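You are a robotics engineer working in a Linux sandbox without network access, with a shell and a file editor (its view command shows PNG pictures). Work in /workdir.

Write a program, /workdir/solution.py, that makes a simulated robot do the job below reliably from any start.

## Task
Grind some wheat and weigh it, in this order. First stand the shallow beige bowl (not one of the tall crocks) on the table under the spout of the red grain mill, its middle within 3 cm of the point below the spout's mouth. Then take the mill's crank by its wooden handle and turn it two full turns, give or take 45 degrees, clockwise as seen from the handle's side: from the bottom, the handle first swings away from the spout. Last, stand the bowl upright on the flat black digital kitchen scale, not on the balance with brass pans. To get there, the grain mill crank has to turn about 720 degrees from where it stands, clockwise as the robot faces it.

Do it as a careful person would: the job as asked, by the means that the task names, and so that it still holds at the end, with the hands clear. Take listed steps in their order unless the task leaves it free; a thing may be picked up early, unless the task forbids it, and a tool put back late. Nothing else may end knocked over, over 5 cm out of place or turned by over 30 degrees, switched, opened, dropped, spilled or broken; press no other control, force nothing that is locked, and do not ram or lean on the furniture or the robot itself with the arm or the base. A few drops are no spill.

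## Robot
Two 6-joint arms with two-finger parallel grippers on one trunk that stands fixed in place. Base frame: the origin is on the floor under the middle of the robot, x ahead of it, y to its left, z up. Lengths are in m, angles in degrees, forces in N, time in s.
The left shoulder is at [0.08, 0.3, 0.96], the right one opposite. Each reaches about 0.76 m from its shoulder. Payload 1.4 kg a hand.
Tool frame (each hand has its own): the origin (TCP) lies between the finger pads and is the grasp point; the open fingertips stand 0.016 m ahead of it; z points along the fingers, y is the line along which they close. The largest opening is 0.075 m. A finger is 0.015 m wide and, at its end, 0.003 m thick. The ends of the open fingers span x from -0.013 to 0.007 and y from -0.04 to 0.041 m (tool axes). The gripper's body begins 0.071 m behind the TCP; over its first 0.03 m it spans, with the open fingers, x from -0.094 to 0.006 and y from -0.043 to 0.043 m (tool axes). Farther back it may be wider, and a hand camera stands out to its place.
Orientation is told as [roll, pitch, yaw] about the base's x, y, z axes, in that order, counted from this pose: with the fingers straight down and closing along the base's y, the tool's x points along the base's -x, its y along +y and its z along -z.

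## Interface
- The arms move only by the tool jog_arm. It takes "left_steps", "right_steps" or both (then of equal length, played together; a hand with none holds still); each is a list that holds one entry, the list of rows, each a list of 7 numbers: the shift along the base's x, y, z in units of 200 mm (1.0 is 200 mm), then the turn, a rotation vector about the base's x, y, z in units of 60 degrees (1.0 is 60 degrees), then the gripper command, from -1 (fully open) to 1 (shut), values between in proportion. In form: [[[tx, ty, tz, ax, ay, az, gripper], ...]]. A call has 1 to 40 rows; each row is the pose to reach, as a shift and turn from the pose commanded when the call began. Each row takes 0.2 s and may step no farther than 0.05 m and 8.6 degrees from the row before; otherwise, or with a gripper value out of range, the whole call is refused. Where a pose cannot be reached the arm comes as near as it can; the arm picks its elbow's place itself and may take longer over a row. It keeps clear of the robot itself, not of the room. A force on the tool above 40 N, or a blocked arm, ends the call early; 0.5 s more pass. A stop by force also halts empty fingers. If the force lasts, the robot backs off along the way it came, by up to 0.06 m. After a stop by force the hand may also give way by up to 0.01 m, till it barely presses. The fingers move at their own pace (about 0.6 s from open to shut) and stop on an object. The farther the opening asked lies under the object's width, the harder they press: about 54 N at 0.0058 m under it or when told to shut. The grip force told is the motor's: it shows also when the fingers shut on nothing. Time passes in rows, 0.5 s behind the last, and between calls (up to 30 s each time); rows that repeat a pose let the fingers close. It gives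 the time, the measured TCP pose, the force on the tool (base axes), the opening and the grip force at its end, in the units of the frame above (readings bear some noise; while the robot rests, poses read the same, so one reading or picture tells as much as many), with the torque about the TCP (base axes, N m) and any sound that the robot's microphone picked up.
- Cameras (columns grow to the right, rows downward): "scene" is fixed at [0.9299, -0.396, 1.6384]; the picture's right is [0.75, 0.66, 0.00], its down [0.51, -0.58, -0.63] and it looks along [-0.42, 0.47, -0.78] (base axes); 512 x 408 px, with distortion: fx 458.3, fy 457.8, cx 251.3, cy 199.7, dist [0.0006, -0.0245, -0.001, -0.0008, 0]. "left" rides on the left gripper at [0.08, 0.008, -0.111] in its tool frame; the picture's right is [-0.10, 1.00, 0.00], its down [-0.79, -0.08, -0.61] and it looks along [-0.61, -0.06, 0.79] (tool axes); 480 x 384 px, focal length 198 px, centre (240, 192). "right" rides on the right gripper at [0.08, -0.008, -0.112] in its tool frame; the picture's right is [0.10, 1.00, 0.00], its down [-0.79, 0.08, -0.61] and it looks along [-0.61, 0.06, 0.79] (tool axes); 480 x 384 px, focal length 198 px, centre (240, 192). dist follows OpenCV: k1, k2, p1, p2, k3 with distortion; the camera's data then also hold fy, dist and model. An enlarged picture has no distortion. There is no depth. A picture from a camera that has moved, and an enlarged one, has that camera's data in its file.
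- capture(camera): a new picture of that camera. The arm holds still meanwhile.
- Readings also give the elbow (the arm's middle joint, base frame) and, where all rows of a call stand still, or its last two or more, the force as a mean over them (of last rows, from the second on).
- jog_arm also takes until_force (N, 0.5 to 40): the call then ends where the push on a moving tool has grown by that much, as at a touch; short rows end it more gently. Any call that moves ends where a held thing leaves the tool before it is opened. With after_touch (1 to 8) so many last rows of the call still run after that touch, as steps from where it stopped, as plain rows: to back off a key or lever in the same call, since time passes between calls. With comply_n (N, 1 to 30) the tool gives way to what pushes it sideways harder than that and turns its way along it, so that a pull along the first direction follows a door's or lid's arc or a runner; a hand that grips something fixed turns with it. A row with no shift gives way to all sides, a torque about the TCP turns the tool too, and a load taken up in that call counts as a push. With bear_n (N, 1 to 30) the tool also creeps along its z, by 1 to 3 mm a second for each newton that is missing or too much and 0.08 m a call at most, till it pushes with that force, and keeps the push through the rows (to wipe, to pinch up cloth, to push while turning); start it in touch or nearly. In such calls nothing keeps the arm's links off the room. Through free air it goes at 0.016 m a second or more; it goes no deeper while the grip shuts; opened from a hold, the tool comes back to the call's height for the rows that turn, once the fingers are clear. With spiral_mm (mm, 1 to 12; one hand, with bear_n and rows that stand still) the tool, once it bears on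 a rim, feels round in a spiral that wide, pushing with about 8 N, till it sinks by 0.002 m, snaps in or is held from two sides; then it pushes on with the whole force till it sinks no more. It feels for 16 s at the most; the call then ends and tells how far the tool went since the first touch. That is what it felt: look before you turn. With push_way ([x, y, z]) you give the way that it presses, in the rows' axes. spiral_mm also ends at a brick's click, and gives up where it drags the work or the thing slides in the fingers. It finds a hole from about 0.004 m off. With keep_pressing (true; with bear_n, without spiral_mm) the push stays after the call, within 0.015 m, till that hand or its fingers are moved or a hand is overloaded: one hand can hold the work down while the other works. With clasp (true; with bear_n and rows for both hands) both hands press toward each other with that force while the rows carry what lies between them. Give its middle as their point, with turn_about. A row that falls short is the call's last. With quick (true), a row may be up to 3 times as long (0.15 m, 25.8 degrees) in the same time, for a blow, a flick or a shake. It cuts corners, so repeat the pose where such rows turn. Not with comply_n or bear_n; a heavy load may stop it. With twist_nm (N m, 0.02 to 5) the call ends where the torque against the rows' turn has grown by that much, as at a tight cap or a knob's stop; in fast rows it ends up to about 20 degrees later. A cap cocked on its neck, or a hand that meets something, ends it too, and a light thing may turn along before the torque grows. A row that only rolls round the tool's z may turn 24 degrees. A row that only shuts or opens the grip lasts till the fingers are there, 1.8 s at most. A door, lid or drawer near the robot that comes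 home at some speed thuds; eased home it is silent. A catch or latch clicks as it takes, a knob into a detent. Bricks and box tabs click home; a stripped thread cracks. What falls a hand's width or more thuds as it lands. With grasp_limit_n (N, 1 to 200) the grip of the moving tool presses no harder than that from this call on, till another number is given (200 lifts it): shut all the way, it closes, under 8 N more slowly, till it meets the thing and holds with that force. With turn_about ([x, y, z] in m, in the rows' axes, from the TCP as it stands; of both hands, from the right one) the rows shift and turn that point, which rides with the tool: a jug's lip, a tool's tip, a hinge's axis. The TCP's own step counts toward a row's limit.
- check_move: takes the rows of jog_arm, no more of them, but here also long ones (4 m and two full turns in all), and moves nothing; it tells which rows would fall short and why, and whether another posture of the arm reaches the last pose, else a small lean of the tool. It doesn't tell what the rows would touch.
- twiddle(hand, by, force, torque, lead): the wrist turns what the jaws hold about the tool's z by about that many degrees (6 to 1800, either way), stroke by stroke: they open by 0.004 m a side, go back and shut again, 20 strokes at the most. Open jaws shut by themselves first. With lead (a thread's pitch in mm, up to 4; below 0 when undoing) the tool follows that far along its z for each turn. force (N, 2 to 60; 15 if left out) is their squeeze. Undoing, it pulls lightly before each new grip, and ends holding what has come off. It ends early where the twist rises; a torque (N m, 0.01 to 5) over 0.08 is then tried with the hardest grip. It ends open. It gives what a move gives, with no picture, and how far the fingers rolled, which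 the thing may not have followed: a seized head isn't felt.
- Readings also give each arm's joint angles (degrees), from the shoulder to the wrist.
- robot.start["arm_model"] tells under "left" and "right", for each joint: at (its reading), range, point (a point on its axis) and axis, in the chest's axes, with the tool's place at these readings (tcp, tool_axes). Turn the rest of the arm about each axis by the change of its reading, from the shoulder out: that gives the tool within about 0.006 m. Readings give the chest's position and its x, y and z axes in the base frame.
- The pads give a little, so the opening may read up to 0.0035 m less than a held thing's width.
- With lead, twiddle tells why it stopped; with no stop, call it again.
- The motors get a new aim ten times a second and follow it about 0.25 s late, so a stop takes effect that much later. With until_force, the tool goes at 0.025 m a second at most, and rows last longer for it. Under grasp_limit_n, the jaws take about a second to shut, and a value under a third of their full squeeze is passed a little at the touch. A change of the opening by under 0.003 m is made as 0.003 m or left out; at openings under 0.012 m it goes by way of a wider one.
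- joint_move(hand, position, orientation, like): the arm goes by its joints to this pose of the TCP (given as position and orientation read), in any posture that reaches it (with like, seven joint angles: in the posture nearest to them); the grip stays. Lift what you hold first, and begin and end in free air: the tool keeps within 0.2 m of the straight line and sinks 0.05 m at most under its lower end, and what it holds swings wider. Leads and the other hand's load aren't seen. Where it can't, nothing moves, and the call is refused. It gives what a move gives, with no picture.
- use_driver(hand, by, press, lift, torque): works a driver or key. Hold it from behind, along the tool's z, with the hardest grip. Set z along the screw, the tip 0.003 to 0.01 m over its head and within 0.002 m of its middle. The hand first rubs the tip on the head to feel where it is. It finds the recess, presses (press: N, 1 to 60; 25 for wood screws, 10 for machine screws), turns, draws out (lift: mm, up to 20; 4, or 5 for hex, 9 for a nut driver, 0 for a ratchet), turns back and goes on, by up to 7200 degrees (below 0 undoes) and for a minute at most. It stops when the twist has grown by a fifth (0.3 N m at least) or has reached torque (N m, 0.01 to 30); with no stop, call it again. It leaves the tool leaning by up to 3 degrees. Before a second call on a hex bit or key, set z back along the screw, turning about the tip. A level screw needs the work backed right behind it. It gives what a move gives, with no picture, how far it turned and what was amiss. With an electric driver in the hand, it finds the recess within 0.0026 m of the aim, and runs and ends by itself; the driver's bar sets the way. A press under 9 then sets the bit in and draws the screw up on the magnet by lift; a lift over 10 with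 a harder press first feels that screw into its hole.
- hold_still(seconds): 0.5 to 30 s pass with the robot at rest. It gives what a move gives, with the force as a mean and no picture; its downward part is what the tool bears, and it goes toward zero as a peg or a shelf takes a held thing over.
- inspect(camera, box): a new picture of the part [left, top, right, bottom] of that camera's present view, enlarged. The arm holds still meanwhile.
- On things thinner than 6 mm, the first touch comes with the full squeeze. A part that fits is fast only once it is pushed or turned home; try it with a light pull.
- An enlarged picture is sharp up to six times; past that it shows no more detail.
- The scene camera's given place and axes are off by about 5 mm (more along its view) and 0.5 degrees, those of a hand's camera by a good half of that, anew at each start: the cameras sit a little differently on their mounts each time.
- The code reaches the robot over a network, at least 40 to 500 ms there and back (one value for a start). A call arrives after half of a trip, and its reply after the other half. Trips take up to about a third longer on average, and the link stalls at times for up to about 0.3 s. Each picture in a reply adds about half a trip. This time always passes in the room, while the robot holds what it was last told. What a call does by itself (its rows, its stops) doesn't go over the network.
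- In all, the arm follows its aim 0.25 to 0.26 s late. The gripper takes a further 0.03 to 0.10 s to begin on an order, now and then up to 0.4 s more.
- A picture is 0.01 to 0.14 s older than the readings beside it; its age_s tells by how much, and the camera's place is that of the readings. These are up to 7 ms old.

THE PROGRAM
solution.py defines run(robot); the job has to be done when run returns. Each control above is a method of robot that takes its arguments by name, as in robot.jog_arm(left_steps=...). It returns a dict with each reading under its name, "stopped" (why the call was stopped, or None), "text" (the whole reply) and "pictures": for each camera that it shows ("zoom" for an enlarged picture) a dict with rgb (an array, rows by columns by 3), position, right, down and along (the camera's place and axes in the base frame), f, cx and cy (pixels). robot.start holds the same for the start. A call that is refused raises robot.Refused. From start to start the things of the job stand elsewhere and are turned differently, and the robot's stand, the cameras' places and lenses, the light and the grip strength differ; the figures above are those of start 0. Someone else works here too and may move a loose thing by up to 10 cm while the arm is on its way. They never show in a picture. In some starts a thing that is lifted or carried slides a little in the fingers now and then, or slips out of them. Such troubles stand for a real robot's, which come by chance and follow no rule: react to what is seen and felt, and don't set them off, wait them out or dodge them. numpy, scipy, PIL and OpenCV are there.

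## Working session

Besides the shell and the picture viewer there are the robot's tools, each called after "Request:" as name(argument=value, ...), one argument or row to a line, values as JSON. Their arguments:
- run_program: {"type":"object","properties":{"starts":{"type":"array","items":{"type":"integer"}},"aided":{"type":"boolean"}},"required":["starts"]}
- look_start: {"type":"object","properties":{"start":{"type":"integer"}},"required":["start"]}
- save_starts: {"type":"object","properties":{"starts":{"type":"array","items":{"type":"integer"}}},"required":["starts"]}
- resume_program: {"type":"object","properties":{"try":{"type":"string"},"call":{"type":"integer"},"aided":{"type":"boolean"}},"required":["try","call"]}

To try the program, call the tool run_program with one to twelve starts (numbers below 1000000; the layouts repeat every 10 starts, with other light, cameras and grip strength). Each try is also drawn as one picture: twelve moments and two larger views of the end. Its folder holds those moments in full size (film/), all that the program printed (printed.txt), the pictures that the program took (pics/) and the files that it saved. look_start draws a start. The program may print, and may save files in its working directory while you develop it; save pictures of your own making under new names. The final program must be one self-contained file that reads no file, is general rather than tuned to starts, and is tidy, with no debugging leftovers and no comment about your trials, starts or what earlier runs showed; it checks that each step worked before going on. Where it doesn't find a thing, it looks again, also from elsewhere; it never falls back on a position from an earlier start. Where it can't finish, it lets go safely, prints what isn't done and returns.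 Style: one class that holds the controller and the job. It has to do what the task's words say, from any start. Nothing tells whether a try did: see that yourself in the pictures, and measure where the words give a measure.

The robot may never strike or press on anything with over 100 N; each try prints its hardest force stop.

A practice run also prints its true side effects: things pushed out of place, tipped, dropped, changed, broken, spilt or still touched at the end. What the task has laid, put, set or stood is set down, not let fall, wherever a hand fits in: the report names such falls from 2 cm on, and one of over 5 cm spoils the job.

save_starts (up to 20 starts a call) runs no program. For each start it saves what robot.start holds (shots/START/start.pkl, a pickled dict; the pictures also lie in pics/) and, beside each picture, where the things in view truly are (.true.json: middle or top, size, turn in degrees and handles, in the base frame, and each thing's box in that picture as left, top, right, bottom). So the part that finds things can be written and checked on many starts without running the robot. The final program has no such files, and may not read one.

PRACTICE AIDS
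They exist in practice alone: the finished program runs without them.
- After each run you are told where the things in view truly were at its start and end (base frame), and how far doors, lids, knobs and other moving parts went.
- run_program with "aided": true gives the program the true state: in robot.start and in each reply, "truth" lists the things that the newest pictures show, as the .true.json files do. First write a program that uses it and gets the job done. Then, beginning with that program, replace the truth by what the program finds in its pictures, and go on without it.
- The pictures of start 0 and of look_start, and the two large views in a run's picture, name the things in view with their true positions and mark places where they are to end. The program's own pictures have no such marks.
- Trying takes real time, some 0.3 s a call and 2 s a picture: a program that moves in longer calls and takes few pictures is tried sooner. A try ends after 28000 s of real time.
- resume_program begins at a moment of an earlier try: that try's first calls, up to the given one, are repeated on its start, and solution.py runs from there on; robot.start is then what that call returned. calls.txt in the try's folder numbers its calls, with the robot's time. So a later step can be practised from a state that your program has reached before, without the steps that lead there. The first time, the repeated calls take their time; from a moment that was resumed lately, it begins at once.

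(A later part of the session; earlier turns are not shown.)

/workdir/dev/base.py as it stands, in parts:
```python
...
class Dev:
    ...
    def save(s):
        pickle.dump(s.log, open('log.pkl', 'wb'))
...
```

View /workdir/pics/o6.png

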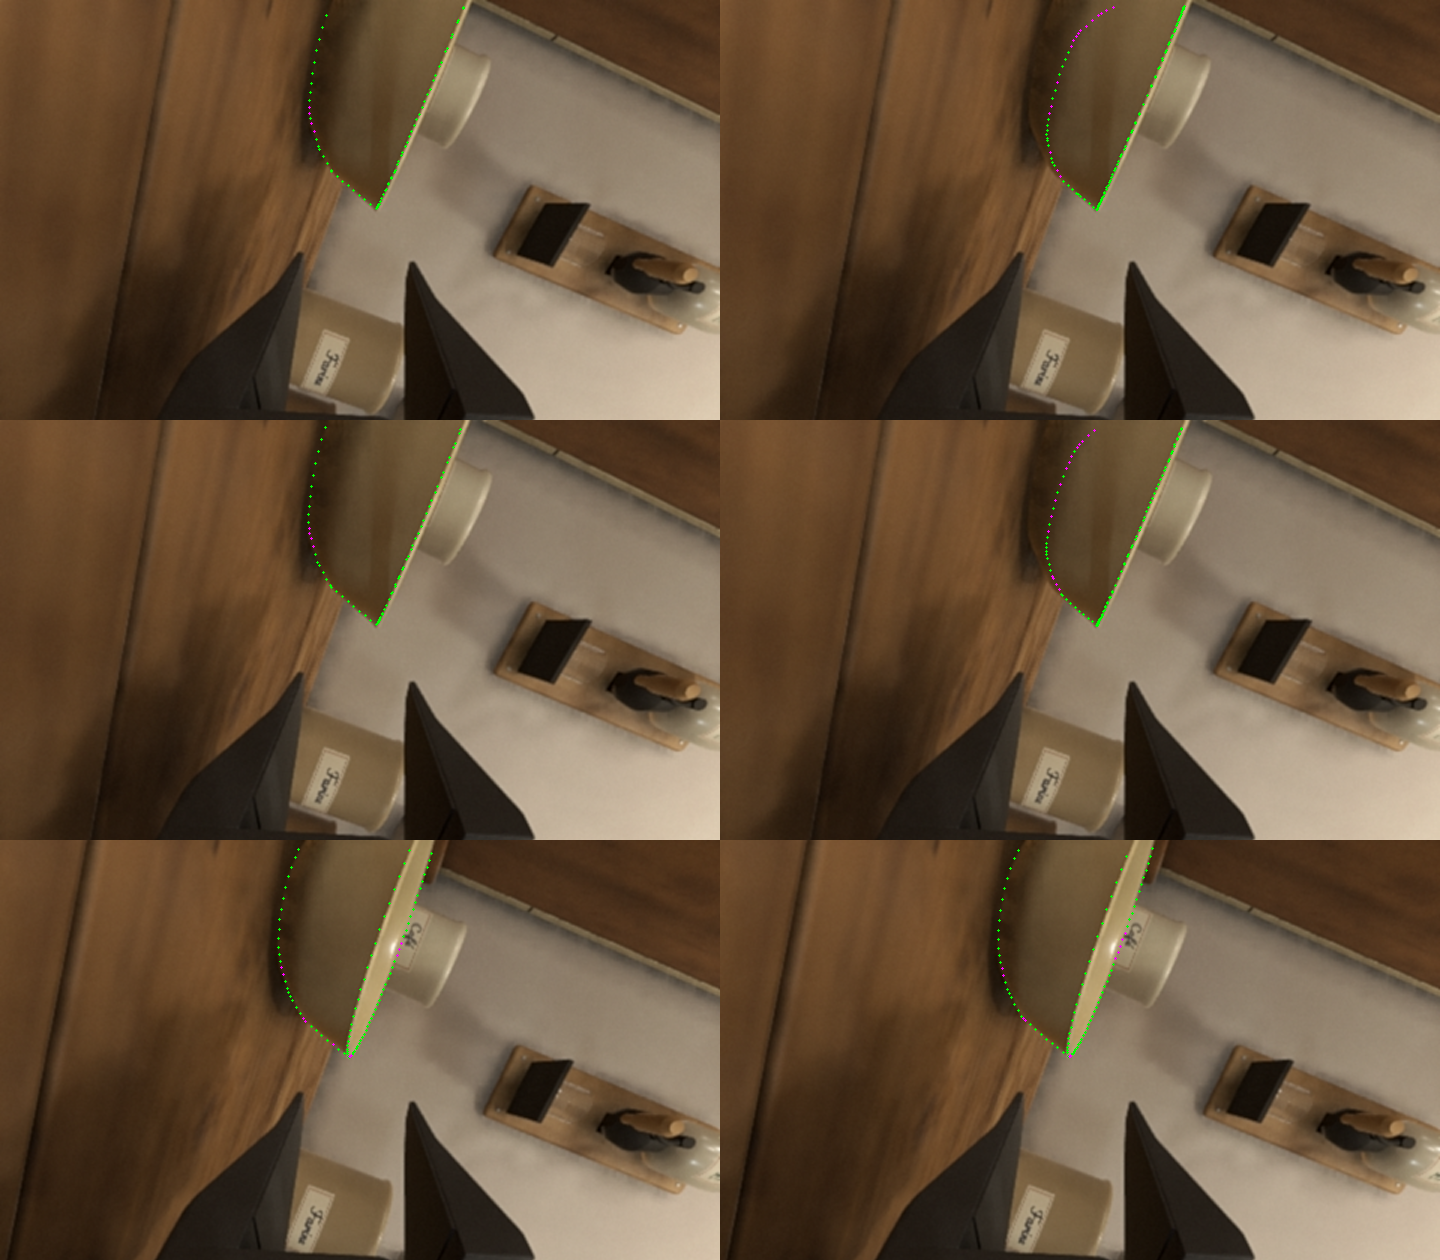

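```bash
cd /workdir/dev; export OMP_NUM_THREADS=1; timeout 300 python t55.py sol.py '8 if h["run"]=="050_start158" else 1'; timeout 270 python fakerobot.py 'range(10)' | grep -c "The wheat is ground"; mkdir -p bak13; cp p*_*.py sol.py bak13/; cp sol.py ../solution.py; diff bak12/sol.py ../solution.py
```

```text
sol.py 222 rejected 0 [] 
 wrong 2 ['104/018:0.90/0.91:17', '151/185:0.83/0.87:10'] 
 errs [1.3 3.5 5.5] 0.54s
10
708c708,713
<         """Fit a thing near where the hand's camera should see it: the match and the step."""
---
>         """Fit a thing near where the hand's camera should see it: the match and the step.
> 
>         A poor fit may have caught on an edge behind the thing, so it is begun again nearby."""
>         def merit(fit):
>             return fit[0] - 0.003 * ((fit[1] / spread) ** 2).sum()
> 
718c723,729
<         return max(fits, key=lambda fit: fit[0] - 0.003 * ((fit[1] / spread) ** 2).sum())
---
>         for attempt in range(24):
>             match, step = max(fits, key=merit)
>             if match > 0.78:
>                 break
>             nearby = attempt % 2 * step[:6] + 0.4 * spread[:6] * self.random.normal(size=6)
>             fits.append(self.fit(picture, name, pose, spread, eye, np.r_[nearby, step[6]]))
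>         return max(fits, key=merit)
```

Request:
run_program(
  starts=[160,161,162,163,164,165,166,167,168,169],
)

```text
start 160: the program ran to its end; ended at 416 s after 160 calls; force stops 0; side effects: none; picture: runs/051_start160/film.png
truly, at the start (base frame, m): flour bowl middle [0.735, 0.114, 0.871], turned 109.0 degrees; grain mill catching spot top [0.71, 0.185, 0.84], turned -90.0 degrees; grain mill crank middle [0.524, 0.31, 0.952], turned to -0.0 degrees (shut 0.0, open 360.0); kitchen scale pan top [0.676, -0.12, 0.858], turned 90.0 degrees; kitchen scale middle [0.694, -0.12, 0.849], turned 90.0 degrees; left balance tray middle [0.82, -0.355, 0.958], turned to 0.0 degrees (shut -12.0, open 12.0); kitchen scale tare button middle [0.78, -0.065, 0.859], slid to -0.0 (shut 0.0, open 0.002)
truly, at the end (base frame, m): flour bowl middle [0.669, -0.114, 0.889], turned 131.0 degrees; grain mill catching spot top [0.71, 0.185, 0.84], turned -90.0 degrees; grain mill crank middle [0.524, 0.309, 0.952], turned to 719.4 degrees (shut 0.0, open 360.0); kitchen scale pan top [0.676, -0.12, 0.858], turned 90.0 degrees
truly, parts that move: grain mill crank turns from 0 (shut) to 360 (open) degrees: -0 at the start, -0.1 to 719.4 on the way, 719.4 at the end; left balance tray turns from -12 (shut) to 12 (open) degrees: 0 at the start, 0 to 0 on the way, 0 at the end; kitchen scale tare button slides from 0 (shut) to 2 (open) mm: -0 at the start, -0 to -0 on the way, -0 at the end; utensil drawer slides from 0 (shut) to 319 (open) mm: 0 at the start, 0 to 0 on the way, 0 at the end; balance beam turns from -9 (shut) to 9 (open) degrees: -0 at the start, -0 to -0 on the way, -0 at the end; right balance tray turns from -12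 (shut) to 12 (open) degrees: 0 at the start, 0 to 0 on the way, 0 at the end
The wheat is ground and the bowl stands on the scale.

start 161: the program ran to its end; ended at 346 s after 138 calls; force stops 0; side effects: none; picture: runs/051_start161/film.png
truly, at the start (base frame, m): flour bowl middle [0.669, 0.251, 0.871], turned -67.0 degrees; grain mill crank middle [0.474, 0.46, 0.952], turned to -0.0 degrees (shut 0.0, open 360.0); kitchen scale pan top [0.615, 0.03, 0.858], turned 90.0 degrees; kitchen scale middle [0.633, 0.03, 0.849], turned 90.0 degrees; half kilo weight middle [0.63, -0.59, 0.87], turned -90.0 degrees; kitchen balance middle [0.77, -0.33, 0.92], turned -90.0 degrees; balance beam middle [0.77, -0.33, 0.921], turned to -0.0 degrees (shut -9.0, open 9.0); kitchen scale tare button middle [0.719, 0.085, 0.859], slid to -0.0 (shut 0.0, open 0.002); left balance tray middle [0.77, -0.205, 0.958], turned to 0.0 degrees (shut -12.0, open 12.0); utensil drawer middle [0.736, 0.107, 0.712], slid to 0.0 (shut 0.0, open 0.319); tool drawer middle [0.736, -0.53, 0.712], slid to 0.0 (shut 0.0, open 0.319)
truly, at the end (base frame, m): flour bowl middle [0.616, 0.027, 0.889], turned -60.0 degrees; grain mill catching spot top [0.66, 0.335, 0.84], turned -90.0 degrees; grain mill crank middle [0.474, 0.456, 0.952], turned to 717.1 degrees (shut 0.0, open 360.0); kitchen scale pan top [0.615, 0.03, 0.858], turned 90.0 degrees
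truly, parts that move: grain mill crank turns from 0 (shut) to 360 (open) degrees: -0 at the start, -0 to 717.1 on the way, 717.1 at the end; balance beam turns from -9 (shut) to 9 (open) degrees: -0 at the start, -0 to -0 on the way, -0 at the end; kitchen scale tare button slides from 0 (shut) to 2 (open) mm: -0 at the start, -0 to -0 on the way, -0 at the end; left balance tray turns from -12 (shut) to 12 (open) degrees: 0 at the start, 0 to 0 on the way, 0 at the end; utensil drawer slides from 0 (shut) to 319 (open) mm: 0 at the start, 0 to 0 on the way, 0 at the end; tool drawer slides from 0 (shut) to 319 (open) mm: 0 at the start, 0 to 0 on the way, 0 at the end
The wheat is ground and the bowl stands on the scale.

start 162: the program ran to its end; ended at 543 s after 190 calls; force stops 0; side effects: none; picture: runs/051_start162/film.png
truly, at the start (base frame, m): flour bowl middle [0.762, -0.084, 0.871], turned -42.0 degrees; grain mill catching spot top [0.51, -0.015, 0.84], turned -90.0 degrees; grain mill crank middle [0.324, 0.11, 0.952], turned to -0.0 degrees (shut 0.0, open 360.0); kitchen scale pan top [0.593, -0.32, 0.858], turned 90.0 degrees; kitchen scale middle [0.611, -0.32, 0.849], turned 90.0 degrees; utensil drawer middle [0.586, -0.243, 0.712], slid to 0.0 (shut 0.0, open 0.319); kitchen scale tare button middle [0.697, -0.265, 0.859], slid to -0.0 (shut 0.0, open 0.002); left balance tray middle [0.62, -0.555, 0.958], turned to 0.0 degrees (shut -12.0, open 12.0); bread roll middle [0.636, 0.65, 0.923]; kitchen balance middle [0.62, -0.68, 0.92], turned -90.0 degrees; balance beam middle [0.62, -0.68, 0.921], turned to -0.0 degrees (shut -9.0, open 9.0); napkin drawer middle [0.743, 0.563, 0.77], slid to -0.0 (shut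 0.0, open 0.319)
truly, at the end (base frame, m): flour bowl middle [0.587, -0.316, 0.889], turned -40.0 degrees; grain mill catching spot top [0.51, -0.015, 0.84], turned -90.0 degrees; grain mill crank middle [0.324, 0.107, 0.952], turned to 718.1 degrees (shut 0.0, open 360.0); kitchen scale pan top [0.593, -0.32, 0.858], turned 90.0 degrees
truly, parts that move: grain mill crank turns from 0 (shut) to 360 (open) degrees: -0 at the start, -0 to 718.1 on the way, 718.1 at the end; utensil drawer slides from 0 (shut) to 319 (open) mm: 0 at the start, 0 to 0 on the way, 0 at the end; kitchen scale tare button slides from 0 (shut) to 2 (open) mm: -0 at the start, -0 to -0 on the way, -0 at the end; left balance tray turns from -12 (shut) to 12 (open) degrees: 0 at the start, 0 to 0 on the way, 0 at the end; balance beam turns from -9 (shut) to 9 (open) degrees: -0 at the start, -0 to -0 on the way, -0 at the end; napkin drawer slides from 0 (shut) to 319 (open) mm: -0 at the start, -0 to -0 on the way, -0 at the end; right balance tray turns from -12 (shut) to 12 (open) degrees: 0 at the start, 0 to 0 on the way, 0 at the end
The wheat is ground and the bowl stands on the scale.

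start 163: the program ran to its end; ended at 329 s after 125 calls; force stops 0; side effects: none; picture: runs/051_start163/film.png
truly, at the start (base frame, m): flour bowl middle [0.721, -0.156, 0.871], turned -167.0 degrees; grain mill catching spot top [0.704, -0.088, 0.84], turned -135.0 degrees; grain mill crank middle [0.66, 0.132, 0.952], turned to -0.0 degrees (shut 0.0, open 360.0); kitchen scale pan top [0.536, -0.273, 0.858], turned 45.0 degrees; kitchen scale middle [0.549, -0.286, 0.849], turned 45.0 degrees; kitchen scale tare button middle [0.648, -0.308, 0.859], slid to -0.0 (shut 0.0, open 0.002); left balance tray middle [0.4, -0.548, 0.958], turned to 0.0 degrees (shut -12.0, open 12.0); utensil drawer middle [0.596, -0.304, 0.712], slid to 0.0 (shut 0.0, open 0.319); kitchen balance middle [0.311, -0.636, 0.92], turned -135.0 degrees
truly, at the end (base frame, m): flour bowl middle [0.53, -0.271, 0.889], turned 142.0 degrees; grain mill catching spot top [0.704, -0.088, 0.84], turned -135.0 degrees; grain mill crank middle [0.654, 0.126, 0.953], turned to 714.5 degrees (shut 0.0, open 360.0); kitchen scale pan top [0.536, -0.273, 0.858], turned 45.0 degrees; right balance tray middle [0.223, -0.725, 0.958], turned to 0.0 degrees (shut -12.0, open 12.0); half kilo weight middle [0.028, -0.721, 0.87], turned -135.0 degrees; balance beam middle [0.311, -0.636, 0.921], turned to -0.0 degrees (shut -9.0, open 9.0); left balance tray middle [0.4, -0.548, 0.958], turned to 0.0 degrees (shut -12.0, open 12.0); kitchen balance middle [0.311, -0.636, 0.92], turned -135.0 degrees; two hundred gram weight middle [-0.018, -0.767, 0.862], turned -135.0 degrees; two hundred gram weight middle [-0.057, -0.806, 0.862], turned -135.0 degrees; hundred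 gram weight middle [-0.092, -0.841, 0.858], turned -135.0 degrees
truly, parts that move: grain mill crank turns from 0 (shut) to 360 (open) degrees: -0 at the start, -0 to 714.5 on the way, 714.5 at the end; kitchen scale tare button slides from 0 (shut) to 2 (open) mm: -0 at the start, -0 to -0 on the way, -0 at the end; left balance tray turns from -12 (shut) to 12 (open) degrees: 0 at the start, 0 to 0 on the way, 0 at the end; utensil drawer slides from 0 (shut) to 319 (open) mm: 0 at the start, 0 to 0 on the way, 0 at the end; dial turns from 0 (shut) to 355 (open) degrees: 0 at the start, 0 to 0 on the way, 0 at the end; balance beam turns from -9 (shut) to 9 (open) degrees: -0 at the start, -0 to -0 on the way, -0 at the end; tool drawer slides from 0 (shut) to 319 (open) mm: 0 at the start, 0 to 0 on the way, 0 at the end; right balance tray turns from -12 (shut) to 12 (open) degrees: 0 at the start, 0 to 0 on the way, 0 at the end
The wheat is ground and the bowl stands on the scale.

start 164: the program ran to its end; ended at 462 s after 180 calls; force stops 0; side effects: none; picture: runs/051_start164/film.png
truly, at the start (base frame, m): flour bowl middle [0.904, -0.305, 0.871], turned -161.0 degrees; grain mill catching spot top [0.704, -0.159, 0.84], turned -135.0 degrees; grain mill crank middle [0.66, 0.061, 0.952], turned to -0.0 degrees (shut 0.0, open 360.0); kitchen scale pan top [0.543, -0.337, 0.858], turned 45.0 degrees; kitchen scale middle [0.556, -0.349, 0.849], turned 45.0 degrees; kitchen scale tare button middle [0.655, -0.371, 0.859], slid to -0.0 (shut 0.0, open 0.002)
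truly, at the end (base frame, m): flour bowl middle [0.547, -0.323, 0.889], turned 142.0 degrees; grain mill catching spot top [0.704, -0.159, 0.84], turned -135.0 degrees; grain mill crank middle [0.661, 0.062, 0.952], turned to 720.9 degrees (shut 0.0, open 360.0); right balance tray middle [0.223, -0.795, 0.958], turned to 0.0 degrees (shut -12.0, open 12.0); balance beam middle [0.311, -0.707, 0.921], turned to -0.0 degrees (shut -9.0, open 9.0); half kilo weight middle [0.028, -0.792, 0.87], turned -135.0 degrees; left balance tray middle [0.4, -0.619, 0.958], turned to 0.0 degrees (shut -12.0, open 12.0); kitchen balance middle [0.311, -0.707, 0.92], turned -135.0 degrees; two hundred gram weight middle [-0.018, -0.838, 0.862], turned -135.0 degrees; two hundred gram weight middle [-0.057, -0.877, 0.862], turned -135.0 degrees
truly, parts that move: grain mill crank turns from 0 (shut) to 360 (open) degrees: -0 at the start, -0 to 720.9 on the way, 720.9 at the end; kitchen scale tare button slides from 0 (shut) to 2 (open) mm: -0 at the start, -0 to -0 on the way, -0 at the end; utensil drawer slides from 0 (shut) to 319 (open) mm: 0 at the start, 0 to 0 on the way, 0 at the end; left balance tray turns from -12 (shut) to 12 (open) degrees: 0 at the start, 0 to 0 on the way, 0 at the end; balance beam turns from -9 (shut) to 9 (open) degrees: -0 at the start, -0 to -0 on the way, -0 at the end; right balance tray turns from -12 (shut) to 12 (open) degrees: 0 at the start, 0 to 0 on the way, 0 at the end
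The wheat is ground and the bowl stands on the scale.

start 165: the program ran to its end; ended at 385 s after 128 calls; force stops 0; side effects: none; picture: runs/051_start165/film.png
truly, at the start (base frame, m): flour bowl middle [0.728, -0.472, 0.871], turned -109.0 degrees; grain mill catching spot top [0.562, -0.301, 0.84], turned -135.0 degrees; grain mill crank middle [0.519, -0.081, 0.952], turned to -0.0 degrees (shut 0.0, open 360.0); kitchen scale pan top [0.406, -0.576, 0.858], turned 45.0 degrees; left balance tray middle [0.258, -0.76, 0.958], turned to 0.0 degrees (shut -12.0, open 12.0); kitchen scale middle [0.419, -0.588, 0.849], turned 45.0 degrees; kitchen balance middle [0.17, -0.849, 0.92], turned -135.0 degrees; kitchen scale tare button middle [0.518, -0.61, 0.859], slid to -0.0 (shut 0.0, open 0.002)
truly, at the end (base frame, m): flour bowl middle [0.403, -0.574, 0.889], turned -138.0 degrees; grain mill catching spot top [0.562, -0.301, 0.84], turned -135.0 degrees; grain mill crank middle [0.517, -0.082, 0.952], turned to 718.5 degrees (shut 0.0, open 360.0); kitchen scale pan top [0.406, -0.576, 0.858], turned 45.0 degrees; left balance tray middle [0.258, -0.76, 0.958], turned to 0.0 degrees (shut -12.0, open 12.0); balance beam middle [0.17, -0.848, 0.921], turned to -0.0 degrees (shut -9.0, open 9.0); soap drawer middle [0.086, 0.751, 0.752], slid to 0.0 (shut 0.0, open 0.19); kitchen balance middle [0.17, -0.849, 0.92], turned -135.0 degrees; kitchen scale middle [0.419, -0.588, 0.849], turned 45.0 degrees; right balance tray middle [0.081, -0.937, 0.958], turned to 0.0 degrees (shut -12.0, open 12.0)
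truly, parts that move: grain mill crank turns from 0 (shut) to 360 (open) degrees: -0 at the start, -0 to 718.5 on the way, 718.5 at the end; left balance tray turns from -12 (shut) to 12 (open) degrees: 0 at the start, 0 to 0 on the way, 0 at the end; kitchen scale tare button slides from 0 (shut) to 2 (open) mm: -0 at the start, -0 to -0 on the way, -0 at the end; coffee mill crank turns from 0 (shut) to 360 (open) degrees: 0 at the start, 0 to 0 on the way, 0 at the end; soap drawer slides from 0 (shut) to 190 (open) mm: 0 at the start, 0 to 0 on the way, 0 at the end; wax drawer slides from 0 (shut) to 190 (open) mm: 0 at the start, 0 to 0 on the way, 0 at the end; utensil drawer slides from 0 (shut) to 319 (open) mm: 0 at the start, 0 to 0 on the way, 0 at the end; balance beam turns from -9 (shut) to 9 (open) degrees: -0 at the start, -0 to -0 on the way, -0 at the end
The wheat is ground and the bowl stands on the scale.

start 166: the program ran to its end; ended at 341 s after 129 calls; force stops 0; side effects: none; picture: runs/051_start166/film.png
truly, at the start (base frame, m): flour bowl middle [0.764, -0.38, 0.871], turned -117.0 degrees; grain mill catching spot top [0.704, -0.159, 0.84], turned -135.0 degrees; grain mill crank middle [0.66, 0.061, 0.952], turned to -0.0 degrees (shut 0.0, open 360.0); kitchen scale pan top [0.522, -0.409, 0.858], turned 45.0 degrees; left balance tray middle [0.399, -0.619, 0.958], turned to 0.0 degrees (shut -12.0, open 12.0); balance beam middle [0.311, -0.707, 0.921], turned to -0.0 degrees (shut -9.0, open 9.0); kitchen balance middle [0.311, -0.707, 0.92], turned -135.0 degrees; kitchen scale middle [0.534, -0.422, 0.849], turned 45.0 degrees; kitchen scale tare button middle [0.634, -0.443, 0.859], slid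 to -0.0 (shut 0.0, open 0.002)
truly, at the end (base frame, m): flour bowl middle [0.517, -0.403, 0.889], turned 179.0 degrees; grain mill catching spot top [0.704, -0.159, 0.84], turned -135.0 degrees; grain mill crank middle [0.66, 0.061, 0.952], turned to 720.0 degrees (shut 0.0, open 360.0); kitchen scale pan top [0.522, -0.409, 0.858], turned 45.0 degrees; right balance tray middle [0.223, -0.796, 0.958], turned to 0.0 degrees (shut -12.0, open 12.0); balance beam middle [0.311, -0.707, 0.921], turned to -0.0 degrees (shut -9.0, open 9.0); left balance tray middle [0.399, -0.619, 0.958], turned to 0.0 degrees (shut -12.0, open 12.0); half kilo weight middle [0.028, -0.792, 0.87], turned -135.0 degrees; kitchen balance middle [0.311, -0.707, 0.92], turned -135.0 degrees; two hundred gram weight middle [-0.018, -0.838, 0.862], turned -135.0 degrees; two hundred gram weight middle [-0.057, -0.877, 0.862], turned -135.0 degrees
truly, parts that move: grain mill crank turns from 0 (shut) to 360 (open) degrees: -0 at the start, -0 to 720 on the way, 720 at the end; left balance tray turns from -12 (shut) to 12 (open) degrees: 0 at the start, 0 to 0 on the way, 0 at the end; balance beam turns from -9 (shut) to 9 (open) degrees: -0 at the start, -0 to -0 on the way, -0 at the end; kitchen scale tare button slides from 0 (shut) to 2 (open) mm: -0 at the start, -0 to -0 on the way, -0 at the end; utensil drawer slides from 0 (shut) to 319 (open) mm: 0 at the start, 0 to 0 on the way, 0 at the end; soap drawer slides from 0 (shut) to 190 (open) mm: 0 at the start, 0 to 0 on the way, 0 at the end; right balance tray turns from -12 (shut) to 12 (open) degrees: 0 at the start, 0 to 0 on the way, 0 at the end
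The wheat is ground and the bowl stands on the scale.

start 167: the program ran to its end; ended at 371 s after 132 calls; force stops 0; side effects: none; picture: runs/051_start167/film.png
truly, at the start (base frame, m): flour bowl middle [0.754, -0.372, 0.871], turned -147.0 degrees; grain mill catching spot top [0.668, -0.194, 0.84], turned -135.0 degrees; grain mill crank middle [0.625, 0.026, 0.952], turned to -0.0 degrees (shut 0.0, open 360.0); kitchen scale pan top [0.434, -0.392, 0.858], turned 45.0 degrees; kitchen scale middle [0.447, -0.404, 0.849], turned 45.0 degrees; kitchen scale tare button middle [0.547, -0.426, 0.859], slid to -0.0 (shut 0.0, open 0.002); utensil drawer middle [0.561, -0.41, 0.712], slid to 0.0 (shut 0.0, open 0.319); left balance tray middle [0.364, -0.654, 0.958], turned to 0.0 degrees (shut -12.0, open 12.0)
truly, at the end (base frame, m): flour bowl middle [0.436, -0.389, 0.889], turned -179.0 degrees; grain mill catching spot top [0.668, -0.194, 0.84], turned -135.0 degrees; grain mill crank middle [0.622, 0.023, 0.952], turned to 717.4 degrees (shut 0.0, open 360.0); kitchen scale pan top [0.434, -0.392, 0.858], turned 45.0 degrees; balance beam middle [0.276, -0.742, 0.921], turned to -0.0 degrees (shut -9.0, open 9.0); left balance tray middle [0.364, -0.654, 0.958], turned to 0.0 degrees (shut -12.0, open 12.0); right balance tray middle [0.187, -0.831, 0.958], turned to 0.0 degrees (shut -12.0, open 12.0); kitchen balance middle [0.276, -0.742, 0.92], turned -135.0 degrees; half kilo weight middle [-0.007, -0.827, 0.87], turned -135.0 degrees; two hundred gram weight middle [-0.053, -0.873, 0.862], turned -135.0 degrees
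truly, parts that move: grain mill crank turns from 0 (shut) to 360 (open) degrees: -0 at the start, -0.1 to 717.4 on the way, 717.4 at the end; kitchen scale tare button slides from 0 (shut) to 2 (open) mm: -0 at the start, -0 to -0 on the way, -0 at the end; utensil drawer slides from 0 (shut) to 319 (open) mm: 0 at the start, 0 to 0 on the way, 0 at the end; left balance tray turns from -12 (shut) to 12 (open) degrees: 0 at the start, 0 to 0 on the way, 0 at the end; soap drawer slides from 0 (shut) to 190 (open) mm: 0 at the start, 0 to 0 on the way, 0 at the end; balance beam turns from -9 (shut) to 9 (open) degrees: -0 at the start, -0 to -0 on the way, -0 at the end; right balance tray turns from -12 (shut) to 12 (open) degrees: 0 at the start, 0 to 0 on the way, 0 at the end
The wheat is ground and the bowl stands on the scale.

start 168: the program ran to its end; ended at 337 s after 117 calls; force stops 0; side effects: none; picture: runs/051_start168/film.png
truly, at the start (base frame, m): flour bowl middle [0.767, 0.143, 0.871], turned 175.0 degrees; grain mill catching spot top [0.71, 0.185, 0.84], turned -90.0 degrees; grain mill crank middle [0.524, 0.31, 0.952], turned to -0.0 degrees (shut 0.0, open 360.0); kitchen scale pan top [0.648, -0.12, 0.858], turned 90.0 degrees; kitchen scale middle [0.666, -0.12, 0.849], turned 90.0 degrees; kitchen scale tare button middle [0.752, -0.065, 0.859], slid to -0.0 (shut 0.0, open 0.002); left balance tray middle [0.82, -0.355, 0.958], turned to 0.0 degrees (shut -12.0, open 12.0)
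truly, at the end (base frame, m): flour bowl middle [0.656, -0.12, 0.889], turned 145.0 degrees; grain mill catching spot top [0.71, 0.185, 0.84], turned -90.0 degrees; grain mill crank middle [0.524, 0.313, 0.952], turned to 722.1 degrees (shut 0.0, open 360.0); kitchen scale pan top [0.648, -0.12, 0.858], turned 90.0 degrees
truly, parts that move: grain mill crank turns from 0 (shut) to 360 (open) degrees: -0 at the start, -0 to 722.1 on the way, 722.1 at the end; kitchen scale tare button slides from 0 (shut) to 2 (open) mm: -0 at the start, -0 to -0 on the way, -0 at the end; left balance tray turns from -12 (shut) to 12 (open) degrees: 0 at the start, 0 to 0 on the way, 0 at the end; utensil drawer slides from 0 (shut) to 319 (open) mm: 0 at the start, 0 to 0 on the way, 0 at the end; balance beam turns from -9 (shut) to 9 (open) degrees: -0 at the start, -0 to -0 on the way, -0 at the end
The wheat is ground and the bowl stands on the scale.

start 169: the program ran to its end; ended at 360 s after 149 calls; force stops 0; side effects: none; picture: runs/051_start169/film.png
truly, at the start (base frame, m): flour bowl middle [0.823, -0.273, 0.871], turned -8.0 degrees; grain mill catching spot top [0.739, -0.124, 0.84], turned -135.0 degrees; grain mill crank middle [0.696, 0.096, 0.952], turned to -0.0 degrees (shut 0.0, open 360.0); kitchen scale pan top [0.489, -0.305, 0.858], turned 45.0 degrees; kitchen scale middle [0.502, -0.318, 0.849], turned 45.0 degrees; kitchen scale tare button middle [0.602, -0.34, 0.859], slid to -0.0 (shut 0.0, open 0.002); utensil drawer middle [0.631, -0.339, 0.712], slid to 0.0 (shut 0.0, open 0.319); left balance tray middle [0.435, -0.583, 0.958], turned to 0.0 degrees (shut -12.0, open 12.0); kitchen balance middle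 [0.346, -0.672, 0.92], turned -135.0 degrees
truly, at the end (base frame, m): flour bowl middle [0.478, -0.304, 0.889], turned -8.0 degrees; grain mill catching spot top [0.739, -0.124, 0.84], turned -135.0 degrees; grain mill crank middle [0.7, 0.101, 0.953], turned to 724.1 degrees (shut 0.0, open 360.0); kitchen scale pan top [0.489, -0.305, 0.858], turned 45.0 degrees; right balance tray middle [0.258, -0.76, 0.958], turned to 0.0 degrees (shut -12.0, open 12.0); half kilo weight middle [0.064, -0.757, 0.87], turned -135.0 degrees; balance beam middle [0.346, -0.672, 0.921], turned to -0.0 degrees (shut -9.0, open 9.0); two hundred gram weight middle [0.018, -0.803, 0.862], turned -135.0 degrees; left balance tray middle [0.435, -0.583, 0.958], turned to 0.0 degrees (shut -12.0, open 12.0); kitchen balance middle [0.346, -0.672, 0.92], turned -135.0 degrees; two hundred gram weight middle [-0.021, -0.841, 0.862], turned -135.0 degrees; hundred gram weight middle [-0.057, -0.877, 0.858], turned -135.0 degrees
truly, parts that move: grain mill crank turns from 0 (shut) to 360 (open) degrees: -0 at the start, -0.9 to 724.1 on the way, 724.1 at the end; kitchen scale tare button slides from 0 (shut) to 2 (open) mm: -0 at the start, -0 to -0 on the way, -0 at the end; utensil drawer slides from 0 (shut) to 319 (open) mm: 0 at the start, 0 to 0 on the way, 0 at the end; left balance tray turns from -12 (shut) to 12 (open) degrees: 0 at the start, 0 to 0 on the way, 0 at the end; dial turns from 0 (shut) to 355 (open) degrees: 0 at the start, 0 to 0 on the way, 0 at the end; right balance tray turns from -12 (shut) to 12 (open) degrees: 0 at the start, 0 to 0 on the way, 0 at the end; balance beam turns from -9 (shut) to 9 (open) degrees: -0 at the start, -0 to -0 on the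 way, -0 at the end; tool drawer slides from 0 (shut) to 319 (open) mm: 0 at the start, 0 to 0 on the way, 0 at the end
The wheat is ground and the bowl stands on the scale.
```

```bash
cd /workdir/dev; export OMP_NUM_THREADS=1; python spout2.py 051_start16{0,1,2,3,4,5,6,7,8,9}; python - <<'E'
from PIL import Image
import glob
W=Image.new('RGB',(5*384,2*306))
for i in range(10):
    f=sorted(glob.glob(f'/workdir/runs/051_start16{i}/pics/*_scene.png'))[-1]
    W.paste(Image.open(f).convert('RGB').resize((384,306)),(i%5*384,i//5*306))
W.save('/workdir/pics/o7.png')
E
cmp sol.py ../solution.py && echo same; grep -n "open(\|truth\|pickle\|^import\|^from\|^class\|^def run\|print(" ../solution.py
```

```text
051_start160 camera offset mm [ 1. -5.] mill goal seen-true mm [0. 5.]
   to spout mm: 000:75 001:75 002:75 003:75 014:75 036:8 048:7 055:7 074:7 090:7 105:7 123:7 135:7 141:7 160:131 168:131 180:282 183:290 191:284
051_start161 camera offset mm [2. 6.] mill goal seen-true mm [ 2. -7.]
   to spout mm: 000:84 001:84 002:85 003:84 014:85 029:9 039:14 046:14 063:14 081:14 096:14 120:14 131:14 137:14 147:290 150:292 156:312 159:310 167:311
051_start162 camera offset mm [-3.  3.] mill goal seen-true mm [ 6. -9.]
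   to spout mm: 000:261 001:261 002:261 003:261 014:261 036:10 046:15 056:15 075:15 094:15 111:16 129:15 147:15 164:15 179:15 194:15 207:15 217:285 220:308 226:311
051_start163 camera offset mm [5. 0.] mill goal seen-true mm [-5. -6.]
   to spout mm: 000:70 001:70 002:70 003:70 014:70 042:12 050:12 067:12 084:12 100:12 113:12 125:12 142:238 145:252 153:252
051_start164 camera offset mm [ -8. -13.] mill goal seen-true mm [8. 4.]
   to spout mm: 000:248 001:248 002:248 003:248 017:248 054:52 061:41 068:72 074:72 091:18 101:9 109:9 115:9 132:10 146:9 163:10 177:10 187:9 201:268 204:230 210:227
051_start165 camera offset mm [ 1. -2.] mill goal seen-true mm [-3.  2.]
   to spout mm: 000:238 001:238 002:238 003:238 016:238 037:9 045:13 053:13 076:13 094:13 111:13 124:13 137:13 149:293 152:317 157:320
051_start166 camera offset mm [ 4. -2.] mill goal seen-true mm [-3.  1.]
   to spout mm: 000:229 001:229 002:229 003:229 018:229 042:1 052:6 060:6 077:6 095:6 111:6 125:6 136:6 149:298 152:302 159:307
051_start167 camera offset mm [3. 7.] mill goal seen-true mm [ -6. -14.]
   to spout mm: 000:198 001:198 002:198 003:198 014:256 022:256 030:256 048:15 057:21 064:21 080:21 096:21 112:21 124:21 135:21 151:286 154:305 161:305
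051_start168 camera offset mm [ 3. -6.] mill goal seen-true mm [-2.  4.]
   to spout mm: 000:71 001:71 002:71 003:71 015:7 025:6 032:6 053:6 069:6 084:6 102:6 115:6 121:6 145:310
051_start169 camera offset mm [  2. -19.] mill goal seen-true mm [ 0. 21.]
   to spout mm: 000:171 001:171 002:171 003:171 014:172 055:5 063:5 079:5 097:5 115:5 131:5 144:5 155:5 169:299 172:319 179:320
same
7:import cv2
8:import numpy as np
9:from scipy.optimize import least_squares
10:from scipy.sparse.csgraph import dijkstra
11:from scipy.spatial.distance import cdist
12:from scipy.spatial.transform import Rotation
238:class GrindAndWeigh:
1301:                print(f"Stopped: {trouble}. Not done: {left_over}.")
1304:        print("The wheat is ground and the bowl stands on the scale.")
1307:def run(robot):
```

View /workdir/pics/o7.png

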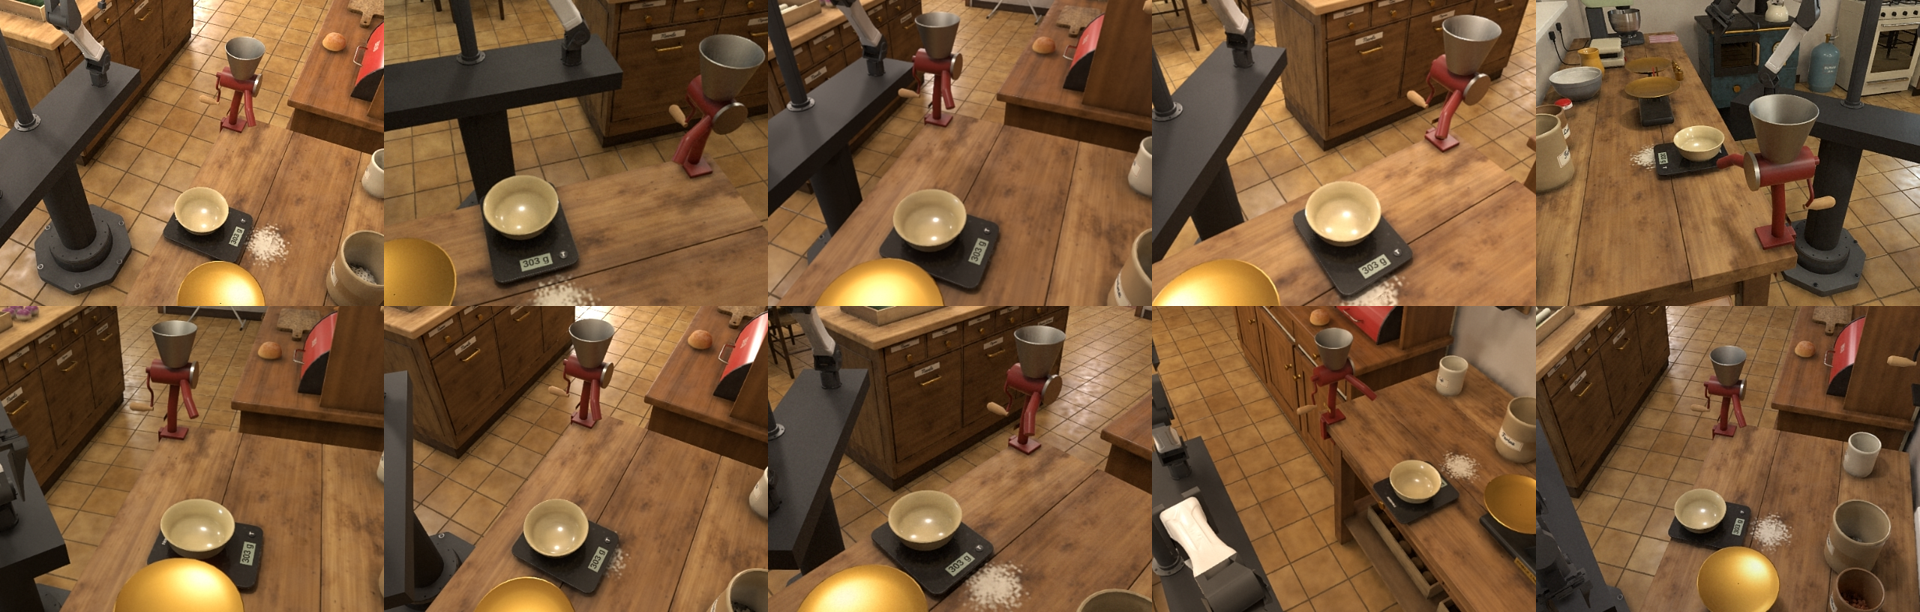

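View /workdir/runs/051_start164/film.png

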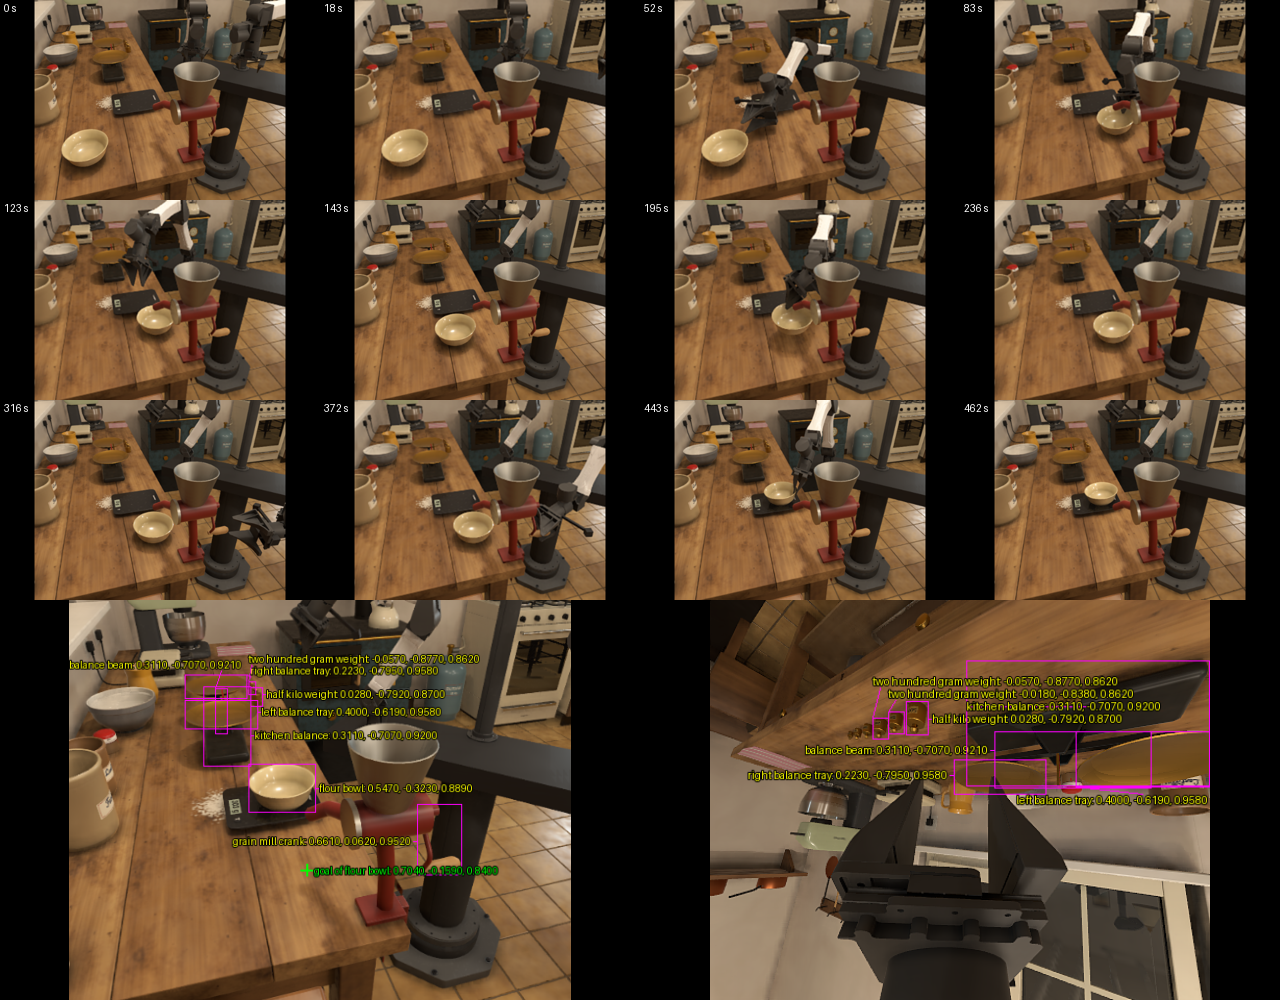

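```bash
cd /workdir/runs/051_start168; head -30 calls.txt | tr '\n' ';'; ls film pics | grep png | tr '\n' ' '; python - <<'E'
from PIL import Image
r='/workdir/runs/051_start168/pics/'
fs=['003_scene','015_scene','025_scene']
W=Image.new('RGB',(1536,408))
for i,f in enumerate(fs): W.paste(Image.open(r+f+'.png').convert('RGB'),(i*512,0))
W.save('/workdir/pics/o7.png')
E
```

```text
1 0.2 s capture;2 2.8 s capture;3 4.4 s capture;4 11.3 s jog_arm;5 17.1 s jog_arm;6 21.8 s jog_arm;7 23.0 s jog_arm;8 28.8 s jog_arm;9 34.5 s jog_arm;10 34.8 s capture;11 41.9 s jog_arm;12 47.6 s jog_arm;13 53.3 s jog_arm;14 59.0 s jog_arm;15 61.0 s jog_arm;16 61.4 s capture;17 64.0 s jog_arm;18 69.7 s jog_arm;19 75.4 s jog_arm;20 79.7 s jog_arm;21 80.0 s capture;22 80.6 s capture;23 83.5 s jog_arm;24 85.5 s jog_arm;25 87.0 s jog_arm;26 92.7 s jog_arm;27 94.4 s jog_arm;28 95.6 s jog_arm;29 96.7 s jog_arm;30 98.1 s jog_arm;00_0s.png 01_11s.png 02_34s.png 03_53s.png 04_75s.png 05_98s.png 06_134s.png 07_173s.png 08_224s.png 09_261s.png 10_301s.png 11_337s.png 000_left.png 000_right.png 000_scene.png 001_scene.png 002_scene.png 003_scene.png 015_scene.png 025_scene.png 032_scene.png 033_left.png 046_left.png 053_scene.png 054_left.png 065_left.png 069_scene.png 070_left.png 079_left.png 084_scene.png 085_left.png 095_left.png 102_scene.png 103_left.png 114_left.png 115_scene.png 121_scene.png 122_left.png 133_scene.png 136_scene.png 145_scene.png 
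```

View /workdir/pics/o7.png

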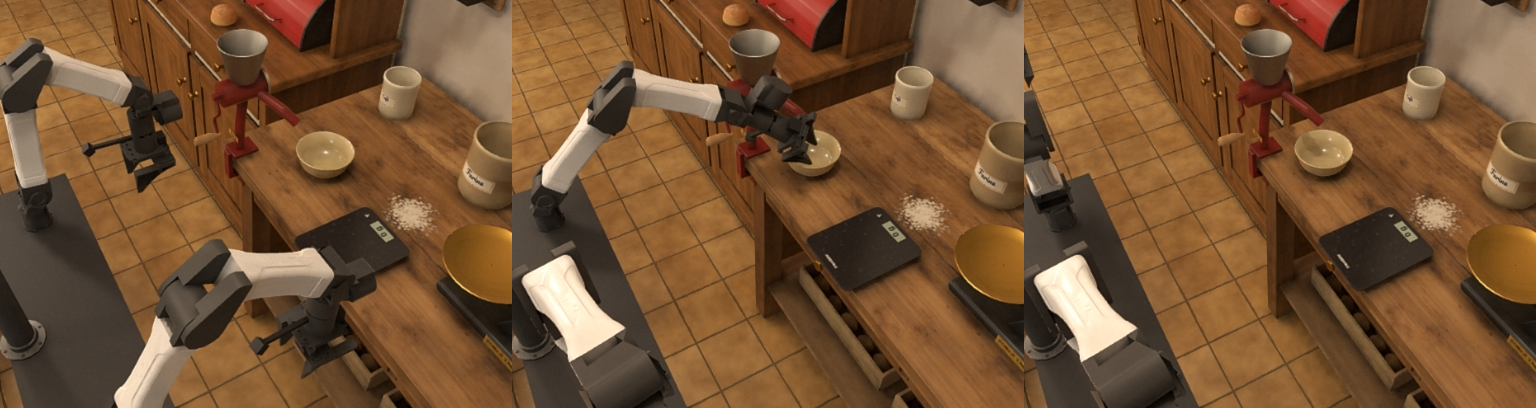

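View /workdir/runs/051_start168/film.png

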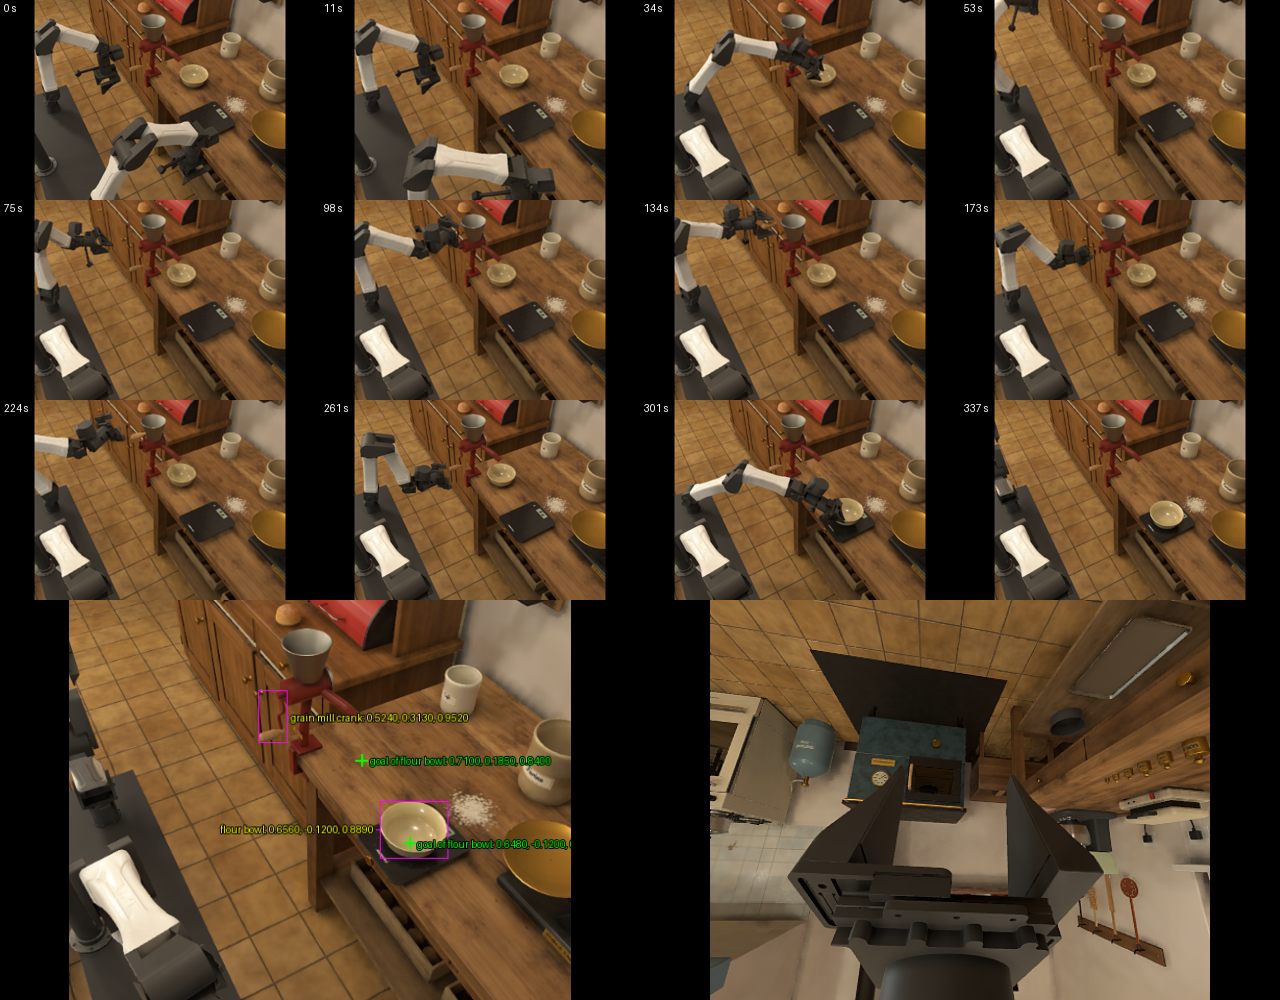

